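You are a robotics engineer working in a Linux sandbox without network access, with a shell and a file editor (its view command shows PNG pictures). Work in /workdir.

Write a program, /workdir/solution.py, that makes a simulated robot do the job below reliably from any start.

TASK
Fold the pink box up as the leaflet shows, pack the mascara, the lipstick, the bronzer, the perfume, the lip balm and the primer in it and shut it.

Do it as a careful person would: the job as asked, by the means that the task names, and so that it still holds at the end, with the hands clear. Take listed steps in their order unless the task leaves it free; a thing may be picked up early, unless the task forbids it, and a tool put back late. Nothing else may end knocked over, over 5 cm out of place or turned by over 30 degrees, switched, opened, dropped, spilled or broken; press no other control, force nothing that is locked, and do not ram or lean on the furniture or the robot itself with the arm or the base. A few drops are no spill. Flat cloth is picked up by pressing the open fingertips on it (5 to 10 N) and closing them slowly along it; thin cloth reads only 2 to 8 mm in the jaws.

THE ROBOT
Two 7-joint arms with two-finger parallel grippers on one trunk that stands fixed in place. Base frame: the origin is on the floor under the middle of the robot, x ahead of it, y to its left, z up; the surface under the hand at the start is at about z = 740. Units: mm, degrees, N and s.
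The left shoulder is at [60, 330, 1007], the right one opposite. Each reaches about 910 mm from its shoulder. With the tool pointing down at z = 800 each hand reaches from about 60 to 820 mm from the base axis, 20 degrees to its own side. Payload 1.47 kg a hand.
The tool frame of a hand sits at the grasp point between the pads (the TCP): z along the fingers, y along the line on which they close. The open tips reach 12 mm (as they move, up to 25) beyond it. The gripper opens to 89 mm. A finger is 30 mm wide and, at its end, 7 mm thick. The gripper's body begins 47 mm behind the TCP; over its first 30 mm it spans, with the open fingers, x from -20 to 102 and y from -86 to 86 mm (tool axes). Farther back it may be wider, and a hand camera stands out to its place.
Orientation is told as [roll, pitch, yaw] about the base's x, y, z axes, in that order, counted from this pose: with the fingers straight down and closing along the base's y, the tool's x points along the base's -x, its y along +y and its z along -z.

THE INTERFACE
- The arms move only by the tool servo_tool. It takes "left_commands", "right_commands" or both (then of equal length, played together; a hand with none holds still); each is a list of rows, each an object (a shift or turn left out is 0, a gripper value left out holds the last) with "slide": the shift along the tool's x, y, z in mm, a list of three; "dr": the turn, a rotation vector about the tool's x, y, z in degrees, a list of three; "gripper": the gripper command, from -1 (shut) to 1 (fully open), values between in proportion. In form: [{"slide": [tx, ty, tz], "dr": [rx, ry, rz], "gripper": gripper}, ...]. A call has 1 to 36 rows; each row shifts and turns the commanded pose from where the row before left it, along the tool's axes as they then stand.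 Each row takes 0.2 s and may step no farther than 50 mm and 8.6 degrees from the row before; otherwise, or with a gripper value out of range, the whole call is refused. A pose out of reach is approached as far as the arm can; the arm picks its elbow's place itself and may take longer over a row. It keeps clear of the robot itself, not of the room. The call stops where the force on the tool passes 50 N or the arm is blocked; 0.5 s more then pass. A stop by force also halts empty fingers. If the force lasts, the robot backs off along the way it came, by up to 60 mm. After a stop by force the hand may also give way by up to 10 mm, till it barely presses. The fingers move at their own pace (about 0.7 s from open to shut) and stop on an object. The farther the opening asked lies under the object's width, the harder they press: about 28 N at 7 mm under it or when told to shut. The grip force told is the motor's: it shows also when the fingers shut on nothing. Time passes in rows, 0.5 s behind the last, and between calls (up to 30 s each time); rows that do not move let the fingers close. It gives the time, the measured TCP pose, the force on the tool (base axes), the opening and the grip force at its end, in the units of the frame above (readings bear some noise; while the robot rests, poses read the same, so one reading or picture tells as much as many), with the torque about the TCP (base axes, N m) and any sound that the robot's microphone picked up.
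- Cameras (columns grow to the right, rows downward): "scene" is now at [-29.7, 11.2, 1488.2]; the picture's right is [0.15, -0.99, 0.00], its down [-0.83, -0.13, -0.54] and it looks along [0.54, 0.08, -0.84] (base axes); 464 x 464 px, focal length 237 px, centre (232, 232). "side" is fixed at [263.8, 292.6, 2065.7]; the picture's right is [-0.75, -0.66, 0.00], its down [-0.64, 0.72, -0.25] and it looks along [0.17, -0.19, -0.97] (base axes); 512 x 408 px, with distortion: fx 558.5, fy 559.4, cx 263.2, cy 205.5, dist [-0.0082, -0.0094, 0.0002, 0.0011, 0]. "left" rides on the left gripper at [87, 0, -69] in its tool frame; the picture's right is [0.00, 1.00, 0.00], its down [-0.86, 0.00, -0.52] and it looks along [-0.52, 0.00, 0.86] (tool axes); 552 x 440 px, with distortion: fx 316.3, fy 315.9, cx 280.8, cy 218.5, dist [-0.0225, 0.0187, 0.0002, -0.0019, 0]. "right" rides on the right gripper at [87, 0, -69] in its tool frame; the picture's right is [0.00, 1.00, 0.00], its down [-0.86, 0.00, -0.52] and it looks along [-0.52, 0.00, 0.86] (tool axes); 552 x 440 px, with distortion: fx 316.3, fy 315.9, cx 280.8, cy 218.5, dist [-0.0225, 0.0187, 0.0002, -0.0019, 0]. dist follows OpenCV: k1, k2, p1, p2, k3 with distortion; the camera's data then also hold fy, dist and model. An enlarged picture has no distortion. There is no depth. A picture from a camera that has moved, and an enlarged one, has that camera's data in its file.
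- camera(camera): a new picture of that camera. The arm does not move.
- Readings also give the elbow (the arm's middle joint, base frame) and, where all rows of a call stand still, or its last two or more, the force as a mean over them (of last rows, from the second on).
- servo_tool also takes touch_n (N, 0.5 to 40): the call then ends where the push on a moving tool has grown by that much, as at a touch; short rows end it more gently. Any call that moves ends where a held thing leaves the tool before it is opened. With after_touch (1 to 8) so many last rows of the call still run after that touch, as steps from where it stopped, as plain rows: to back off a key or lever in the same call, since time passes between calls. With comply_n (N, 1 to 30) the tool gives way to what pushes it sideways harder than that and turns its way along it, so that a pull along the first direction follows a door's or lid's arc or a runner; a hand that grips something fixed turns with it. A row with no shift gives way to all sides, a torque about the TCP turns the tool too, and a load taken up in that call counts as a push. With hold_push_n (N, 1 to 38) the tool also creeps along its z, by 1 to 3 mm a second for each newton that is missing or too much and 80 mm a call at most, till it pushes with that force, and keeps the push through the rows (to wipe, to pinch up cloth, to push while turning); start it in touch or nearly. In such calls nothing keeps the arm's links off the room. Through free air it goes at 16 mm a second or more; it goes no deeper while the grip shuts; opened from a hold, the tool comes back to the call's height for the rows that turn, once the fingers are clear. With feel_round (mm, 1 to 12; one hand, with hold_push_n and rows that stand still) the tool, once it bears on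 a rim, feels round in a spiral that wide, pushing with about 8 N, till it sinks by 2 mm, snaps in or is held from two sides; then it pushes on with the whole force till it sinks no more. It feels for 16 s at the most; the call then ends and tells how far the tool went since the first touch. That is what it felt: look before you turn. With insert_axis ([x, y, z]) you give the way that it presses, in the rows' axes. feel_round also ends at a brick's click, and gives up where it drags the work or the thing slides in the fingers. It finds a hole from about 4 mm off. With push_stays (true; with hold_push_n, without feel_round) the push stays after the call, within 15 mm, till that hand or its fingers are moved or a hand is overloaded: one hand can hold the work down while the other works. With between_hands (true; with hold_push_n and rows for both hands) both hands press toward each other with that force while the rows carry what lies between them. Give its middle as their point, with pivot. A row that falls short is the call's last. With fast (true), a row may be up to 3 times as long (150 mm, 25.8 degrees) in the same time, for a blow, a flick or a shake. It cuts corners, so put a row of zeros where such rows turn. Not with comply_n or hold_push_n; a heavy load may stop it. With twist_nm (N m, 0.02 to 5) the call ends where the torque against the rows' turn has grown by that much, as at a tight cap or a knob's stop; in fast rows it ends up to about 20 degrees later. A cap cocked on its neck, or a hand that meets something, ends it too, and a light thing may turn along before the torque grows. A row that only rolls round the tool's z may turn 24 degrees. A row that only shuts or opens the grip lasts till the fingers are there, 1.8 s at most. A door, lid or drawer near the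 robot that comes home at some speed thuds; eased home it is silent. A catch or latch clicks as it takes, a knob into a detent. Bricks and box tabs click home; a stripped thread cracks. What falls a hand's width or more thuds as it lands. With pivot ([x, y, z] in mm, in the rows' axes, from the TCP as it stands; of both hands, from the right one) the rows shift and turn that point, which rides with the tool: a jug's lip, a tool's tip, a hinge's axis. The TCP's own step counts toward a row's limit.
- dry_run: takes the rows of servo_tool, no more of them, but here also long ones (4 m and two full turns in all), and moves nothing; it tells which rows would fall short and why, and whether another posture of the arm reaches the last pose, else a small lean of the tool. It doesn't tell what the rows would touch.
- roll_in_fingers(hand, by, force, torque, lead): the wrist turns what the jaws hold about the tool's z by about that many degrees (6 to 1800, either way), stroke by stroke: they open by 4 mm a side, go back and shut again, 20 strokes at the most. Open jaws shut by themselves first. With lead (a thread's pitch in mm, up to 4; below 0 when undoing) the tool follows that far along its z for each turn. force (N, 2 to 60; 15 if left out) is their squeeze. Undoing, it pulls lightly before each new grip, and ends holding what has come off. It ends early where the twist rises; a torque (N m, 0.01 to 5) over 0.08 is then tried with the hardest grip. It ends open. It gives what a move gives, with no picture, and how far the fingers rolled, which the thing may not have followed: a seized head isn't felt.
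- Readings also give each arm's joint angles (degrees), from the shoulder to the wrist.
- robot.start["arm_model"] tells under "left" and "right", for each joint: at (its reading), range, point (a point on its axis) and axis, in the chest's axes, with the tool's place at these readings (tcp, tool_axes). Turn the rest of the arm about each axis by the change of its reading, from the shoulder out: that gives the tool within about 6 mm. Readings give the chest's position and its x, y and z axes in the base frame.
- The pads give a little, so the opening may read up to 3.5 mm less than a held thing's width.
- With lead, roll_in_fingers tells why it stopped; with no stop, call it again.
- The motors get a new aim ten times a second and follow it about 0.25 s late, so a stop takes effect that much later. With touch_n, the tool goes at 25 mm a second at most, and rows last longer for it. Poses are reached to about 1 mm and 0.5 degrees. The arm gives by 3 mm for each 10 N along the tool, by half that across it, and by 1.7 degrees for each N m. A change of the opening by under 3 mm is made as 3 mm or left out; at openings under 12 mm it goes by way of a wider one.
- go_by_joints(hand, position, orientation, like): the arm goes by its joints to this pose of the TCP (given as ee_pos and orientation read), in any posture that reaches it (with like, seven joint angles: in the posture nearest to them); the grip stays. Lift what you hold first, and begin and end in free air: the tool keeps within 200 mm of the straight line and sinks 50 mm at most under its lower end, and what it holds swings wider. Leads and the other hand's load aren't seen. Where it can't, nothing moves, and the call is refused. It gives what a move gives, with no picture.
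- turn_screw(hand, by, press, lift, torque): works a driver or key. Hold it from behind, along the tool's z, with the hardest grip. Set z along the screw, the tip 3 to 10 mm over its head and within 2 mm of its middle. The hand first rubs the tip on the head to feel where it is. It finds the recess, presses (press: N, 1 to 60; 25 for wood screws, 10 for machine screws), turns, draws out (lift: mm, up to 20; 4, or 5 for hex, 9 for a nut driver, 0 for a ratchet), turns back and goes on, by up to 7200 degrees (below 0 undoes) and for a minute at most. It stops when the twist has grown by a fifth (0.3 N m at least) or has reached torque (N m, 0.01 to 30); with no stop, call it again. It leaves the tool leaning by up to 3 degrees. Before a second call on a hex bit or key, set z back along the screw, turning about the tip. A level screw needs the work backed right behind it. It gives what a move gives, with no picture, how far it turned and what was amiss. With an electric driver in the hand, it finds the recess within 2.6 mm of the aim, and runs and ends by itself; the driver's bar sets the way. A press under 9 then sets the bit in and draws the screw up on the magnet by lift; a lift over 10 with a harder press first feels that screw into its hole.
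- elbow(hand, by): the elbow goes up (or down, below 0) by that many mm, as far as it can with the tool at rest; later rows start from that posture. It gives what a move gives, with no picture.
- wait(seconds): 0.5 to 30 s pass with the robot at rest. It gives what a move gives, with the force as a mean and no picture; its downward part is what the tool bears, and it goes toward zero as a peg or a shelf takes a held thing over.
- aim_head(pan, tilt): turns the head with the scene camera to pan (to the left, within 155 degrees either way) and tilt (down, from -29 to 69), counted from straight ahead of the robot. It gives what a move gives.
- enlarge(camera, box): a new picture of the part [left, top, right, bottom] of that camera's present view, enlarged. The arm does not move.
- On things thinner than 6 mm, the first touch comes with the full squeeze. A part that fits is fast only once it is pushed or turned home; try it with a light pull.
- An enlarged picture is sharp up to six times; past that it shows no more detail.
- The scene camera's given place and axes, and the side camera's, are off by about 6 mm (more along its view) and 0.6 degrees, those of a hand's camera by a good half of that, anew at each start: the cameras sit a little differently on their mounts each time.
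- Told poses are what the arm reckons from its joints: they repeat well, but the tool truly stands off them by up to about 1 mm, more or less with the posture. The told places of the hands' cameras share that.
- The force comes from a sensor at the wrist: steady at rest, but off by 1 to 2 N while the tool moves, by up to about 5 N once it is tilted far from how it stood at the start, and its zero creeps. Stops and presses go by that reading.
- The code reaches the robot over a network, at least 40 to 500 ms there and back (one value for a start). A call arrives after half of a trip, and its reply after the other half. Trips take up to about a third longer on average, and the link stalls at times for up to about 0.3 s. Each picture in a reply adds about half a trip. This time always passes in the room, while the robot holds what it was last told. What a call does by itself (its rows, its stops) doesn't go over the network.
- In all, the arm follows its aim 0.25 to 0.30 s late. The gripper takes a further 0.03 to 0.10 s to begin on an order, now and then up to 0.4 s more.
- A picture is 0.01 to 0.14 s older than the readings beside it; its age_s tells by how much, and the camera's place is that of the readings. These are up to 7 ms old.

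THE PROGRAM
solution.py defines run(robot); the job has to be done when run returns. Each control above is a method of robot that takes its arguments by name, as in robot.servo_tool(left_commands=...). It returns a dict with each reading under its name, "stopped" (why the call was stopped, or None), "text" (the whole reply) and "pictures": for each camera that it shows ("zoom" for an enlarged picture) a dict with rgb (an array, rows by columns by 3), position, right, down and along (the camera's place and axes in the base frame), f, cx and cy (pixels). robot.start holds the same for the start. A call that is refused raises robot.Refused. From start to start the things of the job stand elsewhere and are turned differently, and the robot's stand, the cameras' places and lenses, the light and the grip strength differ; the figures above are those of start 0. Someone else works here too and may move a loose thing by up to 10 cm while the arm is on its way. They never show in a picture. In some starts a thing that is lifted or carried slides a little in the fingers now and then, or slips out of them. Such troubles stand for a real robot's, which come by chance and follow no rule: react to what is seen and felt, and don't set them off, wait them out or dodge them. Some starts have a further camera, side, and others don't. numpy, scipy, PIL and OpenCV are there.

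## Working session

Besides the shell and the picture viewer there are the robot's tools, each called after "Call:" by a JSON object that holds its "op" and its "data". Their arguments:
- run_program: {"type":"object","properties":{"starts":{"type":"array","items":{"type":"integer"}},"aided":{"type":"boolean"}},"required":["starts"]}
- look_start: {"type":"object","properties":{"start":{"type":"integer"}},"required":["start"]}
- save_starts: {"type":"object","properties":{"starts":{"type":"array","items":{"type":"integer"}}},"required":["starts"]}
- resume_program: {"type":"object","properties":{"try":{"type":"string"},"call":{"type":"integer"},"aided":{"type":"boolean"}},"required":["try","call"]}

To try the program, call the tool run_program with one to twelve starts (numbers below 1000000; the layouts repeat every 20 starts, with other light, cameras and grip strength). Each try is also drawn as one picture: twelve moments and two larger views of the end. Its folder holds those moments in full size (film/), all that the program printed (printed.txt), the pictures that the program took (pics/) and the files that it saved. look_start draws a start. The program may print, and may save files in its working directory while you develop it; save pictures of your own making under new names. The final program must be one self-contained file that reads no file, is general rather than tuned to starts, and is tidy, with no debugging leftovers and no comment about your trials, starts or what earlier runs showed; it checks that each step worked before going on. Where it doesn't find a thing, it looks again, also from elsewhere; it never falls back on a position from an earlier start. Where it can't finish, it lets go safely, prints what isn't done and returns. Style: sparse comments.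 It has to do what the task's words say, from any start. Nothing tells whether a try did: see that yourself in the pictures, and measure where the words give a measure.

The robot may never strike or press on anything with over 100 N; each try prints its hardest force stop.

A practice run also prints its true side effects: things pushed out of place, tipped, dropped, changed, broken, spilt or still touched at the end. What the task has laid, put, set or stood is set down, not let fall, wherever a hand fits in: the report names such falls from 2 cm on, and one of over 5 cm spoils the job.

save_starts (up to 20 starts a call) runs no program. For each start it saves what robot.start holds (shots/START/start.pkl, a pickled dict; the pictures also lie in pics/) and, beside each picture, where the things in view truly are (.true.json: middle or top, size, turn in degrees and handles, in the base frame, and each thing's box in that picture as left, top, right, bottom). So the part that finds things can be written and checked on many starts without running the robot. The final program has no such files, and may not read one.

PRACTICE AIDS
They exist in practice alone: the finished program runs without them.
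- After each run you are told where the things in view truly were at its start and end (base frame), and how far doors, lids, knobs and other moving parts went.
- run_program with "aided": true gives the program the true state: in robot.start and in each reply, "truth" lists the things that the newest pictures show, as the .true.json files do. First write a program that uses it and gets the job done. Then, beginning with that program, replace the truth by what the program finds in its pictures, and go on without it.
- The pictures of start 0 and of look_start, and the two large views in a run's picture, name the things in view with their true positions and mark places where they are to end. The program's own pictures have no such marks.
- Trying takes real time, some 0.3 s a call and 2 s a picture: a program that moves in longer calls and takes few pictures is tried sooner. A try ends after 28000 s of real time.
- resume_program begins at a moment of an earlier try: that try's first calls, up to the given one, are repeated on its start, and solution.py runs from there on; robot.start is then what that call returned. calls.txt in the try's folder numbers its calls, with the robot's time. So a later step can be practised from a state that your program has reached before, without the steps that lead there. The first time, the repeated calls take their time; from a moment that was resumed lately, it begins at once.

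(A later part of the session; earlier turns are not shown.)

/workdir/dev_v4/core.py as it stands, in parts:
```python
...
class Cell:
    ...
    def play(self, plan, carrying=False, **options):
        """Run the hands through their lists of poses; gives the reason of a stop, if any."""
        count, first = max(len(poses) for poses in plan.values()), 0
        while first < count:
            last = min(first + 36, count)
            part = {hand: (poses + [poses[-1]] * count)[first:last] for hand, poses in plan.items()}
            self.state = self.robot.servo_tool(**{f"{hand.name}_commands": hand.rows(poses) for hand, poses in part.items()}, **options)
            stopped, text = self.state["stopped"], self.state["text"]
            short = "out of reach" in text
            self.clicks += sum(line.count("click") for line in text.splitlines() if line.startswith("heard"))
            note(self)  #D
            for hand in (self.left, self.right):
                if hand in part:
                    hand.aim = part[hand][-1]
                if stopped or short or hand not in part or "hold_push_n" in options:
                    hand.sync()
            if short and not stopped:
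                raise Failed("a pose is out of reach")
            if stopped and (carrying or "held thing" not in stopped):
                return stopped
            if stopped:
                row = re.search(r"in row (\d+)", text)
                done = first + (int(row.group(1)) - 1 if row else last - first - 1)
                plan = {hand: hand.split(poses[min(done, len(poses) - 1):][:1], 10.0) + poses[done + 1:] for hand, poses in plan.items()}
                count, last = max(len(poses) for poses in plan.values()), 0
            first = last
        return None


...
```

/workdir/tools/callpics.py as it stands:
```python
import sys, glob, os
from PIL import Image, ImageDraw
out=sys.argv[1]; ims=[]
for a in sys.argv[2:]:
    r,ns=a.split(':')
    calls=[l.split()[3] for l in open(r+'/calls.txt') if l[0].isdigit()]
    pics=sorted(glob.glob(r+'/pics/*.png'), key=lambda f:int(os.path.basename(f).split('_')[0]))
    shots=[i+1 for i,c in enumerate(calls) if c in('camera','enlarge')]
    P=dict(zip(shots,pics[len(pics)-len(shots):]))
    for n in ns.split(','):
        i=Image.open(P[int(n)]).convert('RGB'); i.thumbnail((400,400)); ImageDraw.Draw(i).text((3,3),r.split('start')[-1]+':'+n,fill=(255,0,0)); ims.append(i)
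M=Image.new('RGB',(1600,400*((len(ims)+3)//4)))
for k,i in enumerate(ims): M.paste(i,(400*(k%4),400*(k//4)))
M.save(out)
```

```bash
cd /workdir && R=runs/093_start; python3 tools/callpics.py pics/retry093a.png ${R}7106:292,347,361,365 ${R}7718:278,334,348,352 ${R}7802:341,397,413,417 ${R}7311:303,343,359,363 ${R}7311:367,371,388,405 && python3 tools/callpics.py pics/retry093b.png ${R}8012:281,285,301,305 ${R}8012:309,378,395,399 && sed -n '44,95p;232,262p' runs/093_start7802/calls.txt | tr '\n' ';' | sed 's/servo_tool/s/g'
```

```text
44 76.1 s s;45 76.2 s enlarge;46 76.3 s camera;47 76.4 s camera;48 79.3 s s;49 81.5 s s;50 84.4 s s;51 85.8 s s;52 86.6 s s;53 87.5 s s;54 88.3 s s;55 89.7 s s;56 89.7 s enlarge;57 89.9 s camera;58 90.0 s camera;59 92.5 s s;60 95.5 s s;61 96.7 s s;62 97.6 s s;63 99.0 s s;64 100.2 s s;65 101.2 s s;66 102.1 s s;67 102.9 s s;68 104.7 s s;69 109.8 s s;70 113.6 s s;71 113.6 s enlarge;72 113.7 s camera;73 113.8 s camera;74 116.8 s s;75 119.6 s s;76 122.2 s s;77 125.1 s s;78 126.5 s s;79 127.3 s s;80 128.1 s s;81 129.6 s s;82 129.6 s enlarge;83 129.8 s camera;84 129.9 s camera;85 132.4 s s;86 135.4 s s;87 136.6 s s;88 137.4 s s;89 138.9 s s;90 139.9 s s;91 140.7 s s;92 141.5 s s;93 143.4 s s;94 148.4 s s;95 153.0 s s;232 378.7 s camera;233 381.7 s s;234 384.8 s s;235 386.0 s s;236 386.8 s s;237 388.2 s s;238 389.2 s s;239 390.0 s s;240 390.9 s s;241 392.7 s s;242 393.9 s s;243 395.9 s s;244 398.7 s s;245 399.9 s s;246 400.8 s s;247 402.2 s s;248 403.4 s s;249 404.4 s s;250 405.4 s s;251 406.2 s s;252 408.1 s s;253 414.3 s s;254 417.9 s s;255 418.0 s enlarge;256 418.1 s camera;257 418.3 s camera;258 421.3 s s;259 424.1 s s;260 427.5 s s;261 430.5 s s;262 431.9 s s;
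```

View /workdir/pics/retry093a.png

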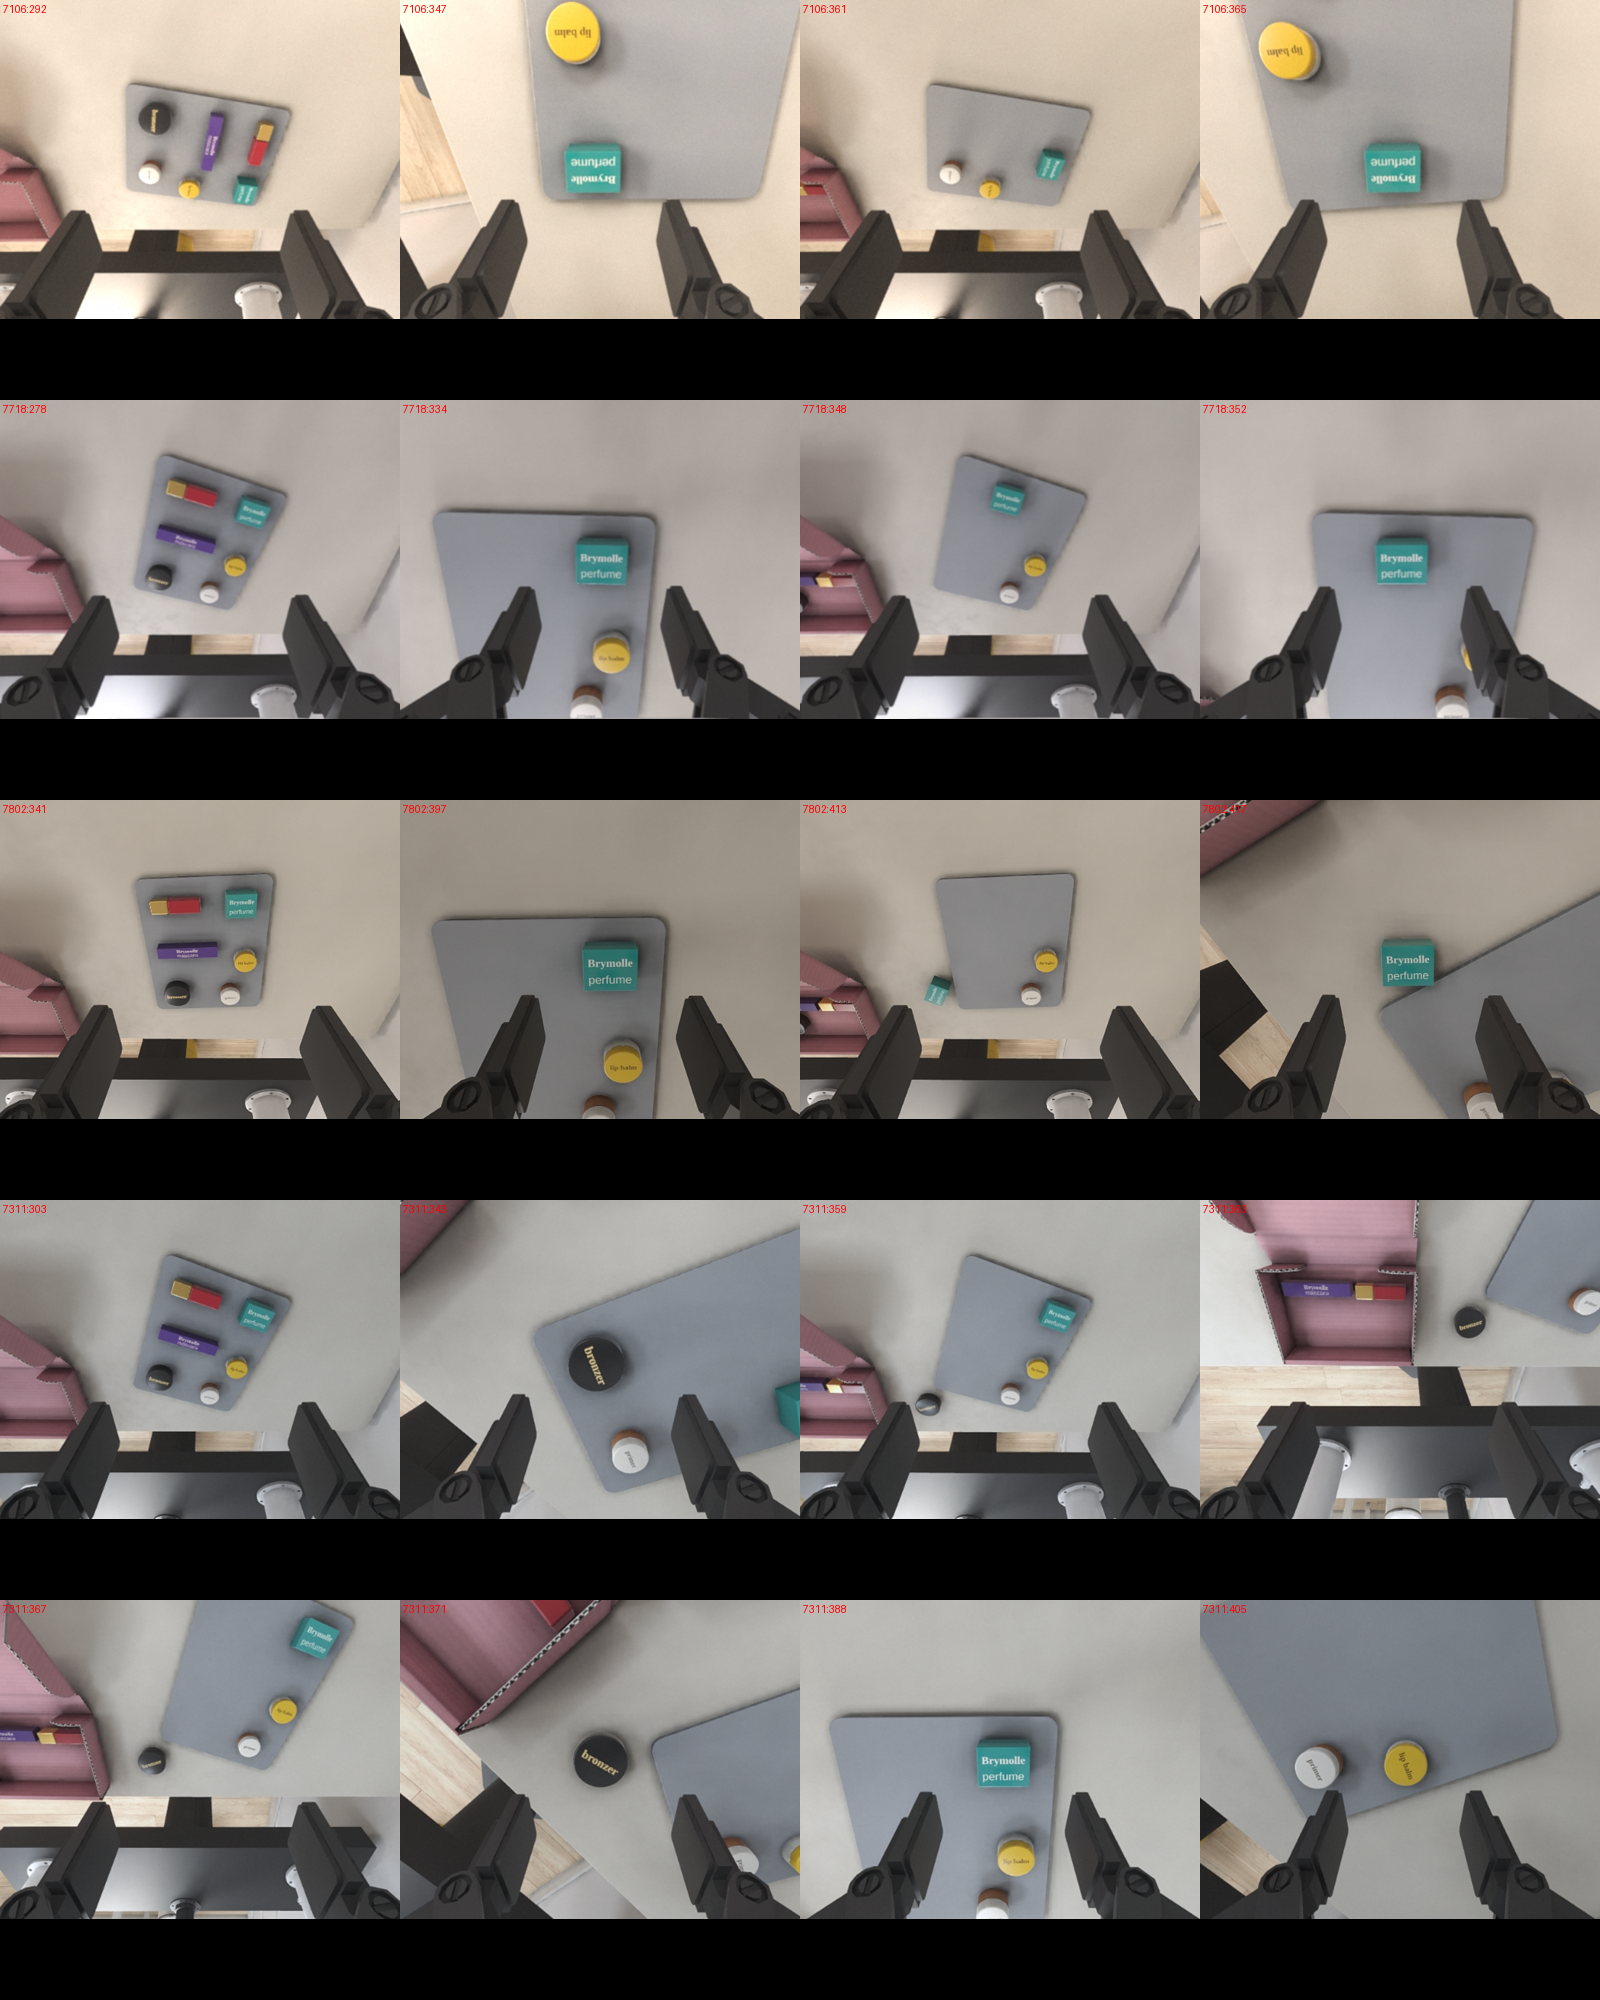

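View /workdir/pics/retry093b.png

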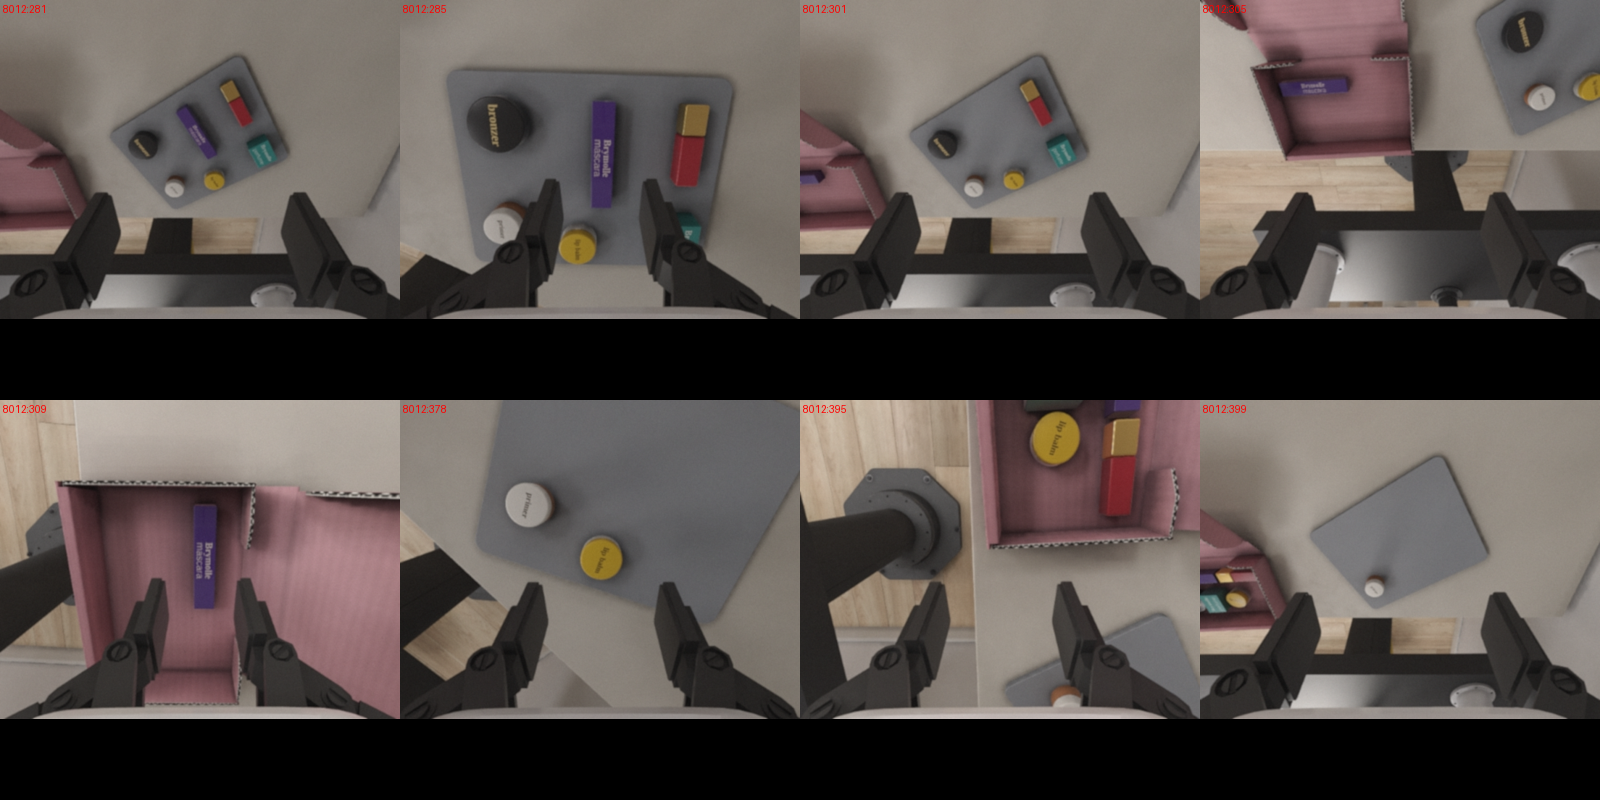

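```bash
cd /workdir && sed -n '26,45p' runs/093_start7802/calls.txt | tr '\n' ';' | sed 's/servo_tool/s/g'; cat > solution.py <<'E'
def run(robot):
    print(robot.start["text"][:1500])
E
```

```text
26 48.9 s s;27 49.0 s enlarge;28 49.1 s camera;29 49.2 s camera;30 51.6 s s;31 54.7 s s;32 55.9 s s;33 56.7 s s;34 58.1 s s;35 59.3 s s;36 60.4 s s;37 61.4 s s;38 62.2 s s;39 63.8 s s;40 65.4 s s;41 68.0 s s;42 71.0 s s;43 73.9 s s;44 76.1 s s;45 76.2 s enlarge;
```

Call:
{"op": "resume_program", "data": {"try": "093_start7802", "call": 39}}

```text
start 7802: the program ran to its end; ended at 64 s after 0 calls; force stops 1, the hardest at 50 N; side effects: sample box is still touched; picture: runs/094_start7802/film.png
truly, at the start (base frame, mm): pink box middle [483.0, 103.0, 741.0], turned -93.0 degrees; mascara middle [555.0, -119.0, 757.0], turned -87.0 degrees; pink box inside top [484.0, 103.0, 743.0], turned -93.0 degrees; lipstick middle [630.0, -104.0, 758.0], turned -87.0 degrees; bronzer middle [464.0, -98.0, 757.0], turned -87.0 degrees; perfume middle [635.0, -198.0, 761.0], turned -87.0 degrees; lip balm middle [537.0, -214.0, 758.0], turned -87.0 degrees; primer middle [466.0, -194.0, 760.0], turned -87.0 degrees; pink box front wall middle [390.0, 108.0, 741.0], turned to -0.0 degrees (shut 90.0, open 0.0); pink box wall top middle [365.0, 109.0, 741.0], turned to -0.0 degrees (shut 90.0, open 0.0); pink box inner wall middle [340.0, 111.0, 741.0], turned to -0.0 degrees (shut 90.0, open 0.0); small work board middle [544.0, -150.0, 744.0], turned -87.0 degrees; pink box right front ear middle [381.0, -15.0, 741.0], turned to -0.0 degrees (shut 90.0, open 0.0); pink box left front ear middle [394.0, 231.0, 741.0], turned to -0.0 degrees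 (shut 90.0, open 0.0); pink box right side middle [476.0, -20.0, 741.0], turned to 0.0 degrees (shut 90.0, open 0.0); pink box left side middle [489.0, 226.0, 741.0], turned to 0.0 degrees (shut 90.0, open 0.0)
truly, at the end (base frame, mm): pink box middle [461.0, 223.0, 741.0], turned -91.0 degrees; mascara middle [555.0, -119.0, 757.0], turned -87.0 degrees; pink box inside top [463.0, 223.0, 743.0], turned -91.0 degrees; lipstick middle [630.0, -104.0, 758.0], turned -87.0 degrees; bronzer middle [464.0, -98.0, 757.0], turned -87.0 degrees; perfume middle [635.0, -198.0, 761.0], turned -87.0 degrees; lip balm middle [537.0, -214.0, 758.0], turned -87.0 degrees; primer middle [466.0, -194.0, 760.0], turned -87.0 degrees; pink box right side middle [459.0, 99.0, 743.0], turned to 3.0 degrees (shut 90.0, open 0.0); pink box left side middle [463.0, 346.0, 742.0], turned to 0.0 degrees (shut 90.0, open 0.0); pink box right back ear middle [551.0, 98.0, 743.0], turned to 0.1 degrees (shut 90.0, open 0.0); pink box right front ear middle [364.0, 101.0, 743.0], turned to 0.1 degrees (shut 90.0, open 0.0); pink box left back ear middle [556.0, 344.0, 742.0], turned to 0.1 degrees (shut 90.0, open 0.0); pink box left front ear middle [368.0, 347.0, 742.0], turned to 0.1 degrees (shut 90.0, open 0.0); pink box front wall middle [368.0, 224.0, 742.0], turned to 0.0 degrees (shut 90.0, open 0.0); pink box back wall middle [554.0, 221.0, 742.0], turned to 0.0 degrees (shut 90.0, open 0.0)
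truly, parts that move: pink box front wall turns from 90 (shut) to 0 (open) degrees: -0 at the start, -0 to -0 on the way, 0 at the end; pink box wall top turns from 90 (shut) to 0 (open) degrees: -0 at the start, -0 to -0 on the way, 0 at the end; pink box inner wall turns from 90 (shut) to 0 (open) degrees: -0 at the start, -0 to -0 on the way, -0 at the end; pink box right front ear turns from 90 (shut) to 0 (open) degrees: -0 at the start, -0 to 0.1 on the way, 0.1 at the end; pink box left front ear turns from 90 (shut) to 0 (open) degrees: -0 at the start, -0 to 0.1 on the way, 0.1 at the end; pink box right side turns from 90 (shut) to 0 (open) degrees: 0 at the start, 0 to 3 on the way, 3 at the end; pink box left side turns from 90 (shut) to 0 (open) degrees: 0 at the start, 0 to 0 on the way, 0 at the end; pink box back wall turns from 90 (shut) to 0 (open) degrees: -0 at the start, -0 to -0 on the way, 0 at the end
clock: 63.8
left_ee_pos: [462.2, 292.5, 767.1]
left_orientation: [0.7, 0.1, -91.2]
left_wrist_force: [-2.4, -0.7, 5.1]
left_moment: [0.01, 0.0, -0.01]
left_grip_width: 0.0
left_gripper_force: 22.0
left_joint angles: [16.4, 10.5, -10.4, 143.4, 4.0, 25.7, 91.3]
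left_elbow: [163.2, 310.1, 1286.1]
right_ee_pos: [458.7, 67.6, 780.2]
right_orientation: [0.3, 1.6, 88.0]
right_wrist_force: [-0.3, 0.6, 0.7]
right_moment: [-0.04, -0.04, -0.01]
right_grip_width: 0.0
right_gripper_force: 19.2
right_joint angles: [74.7, 38.1, -33.8, 103.2, 26.3, 48.2, 120.2]
right_elbow: [145.0, -130.0, 1211.1]
right joints allow a turn about the tool's z of: [70.0, -350.0]
chest position: [-0.2, 0.0, 1006.9]
chest axes: [[1.0, 0.0, 0.0002], [0.0, 1.0, -0.0001], [-0.0002, 0.0001, 1.0]]
head pan, tilt: [-2.5, 56.2]
stops so far: 1, the hardest at 50 N
stopped in row 5 (left hand): the force on the tool passed its limit at 50 N (the readings are from after the stop); the commanded pose is now the measured one
```

```bash
cd /workdir && cp final_v4.py solution.py && cmp solution.py runs/093_start7802/solution.py && echo restored
```

```text
restored
```

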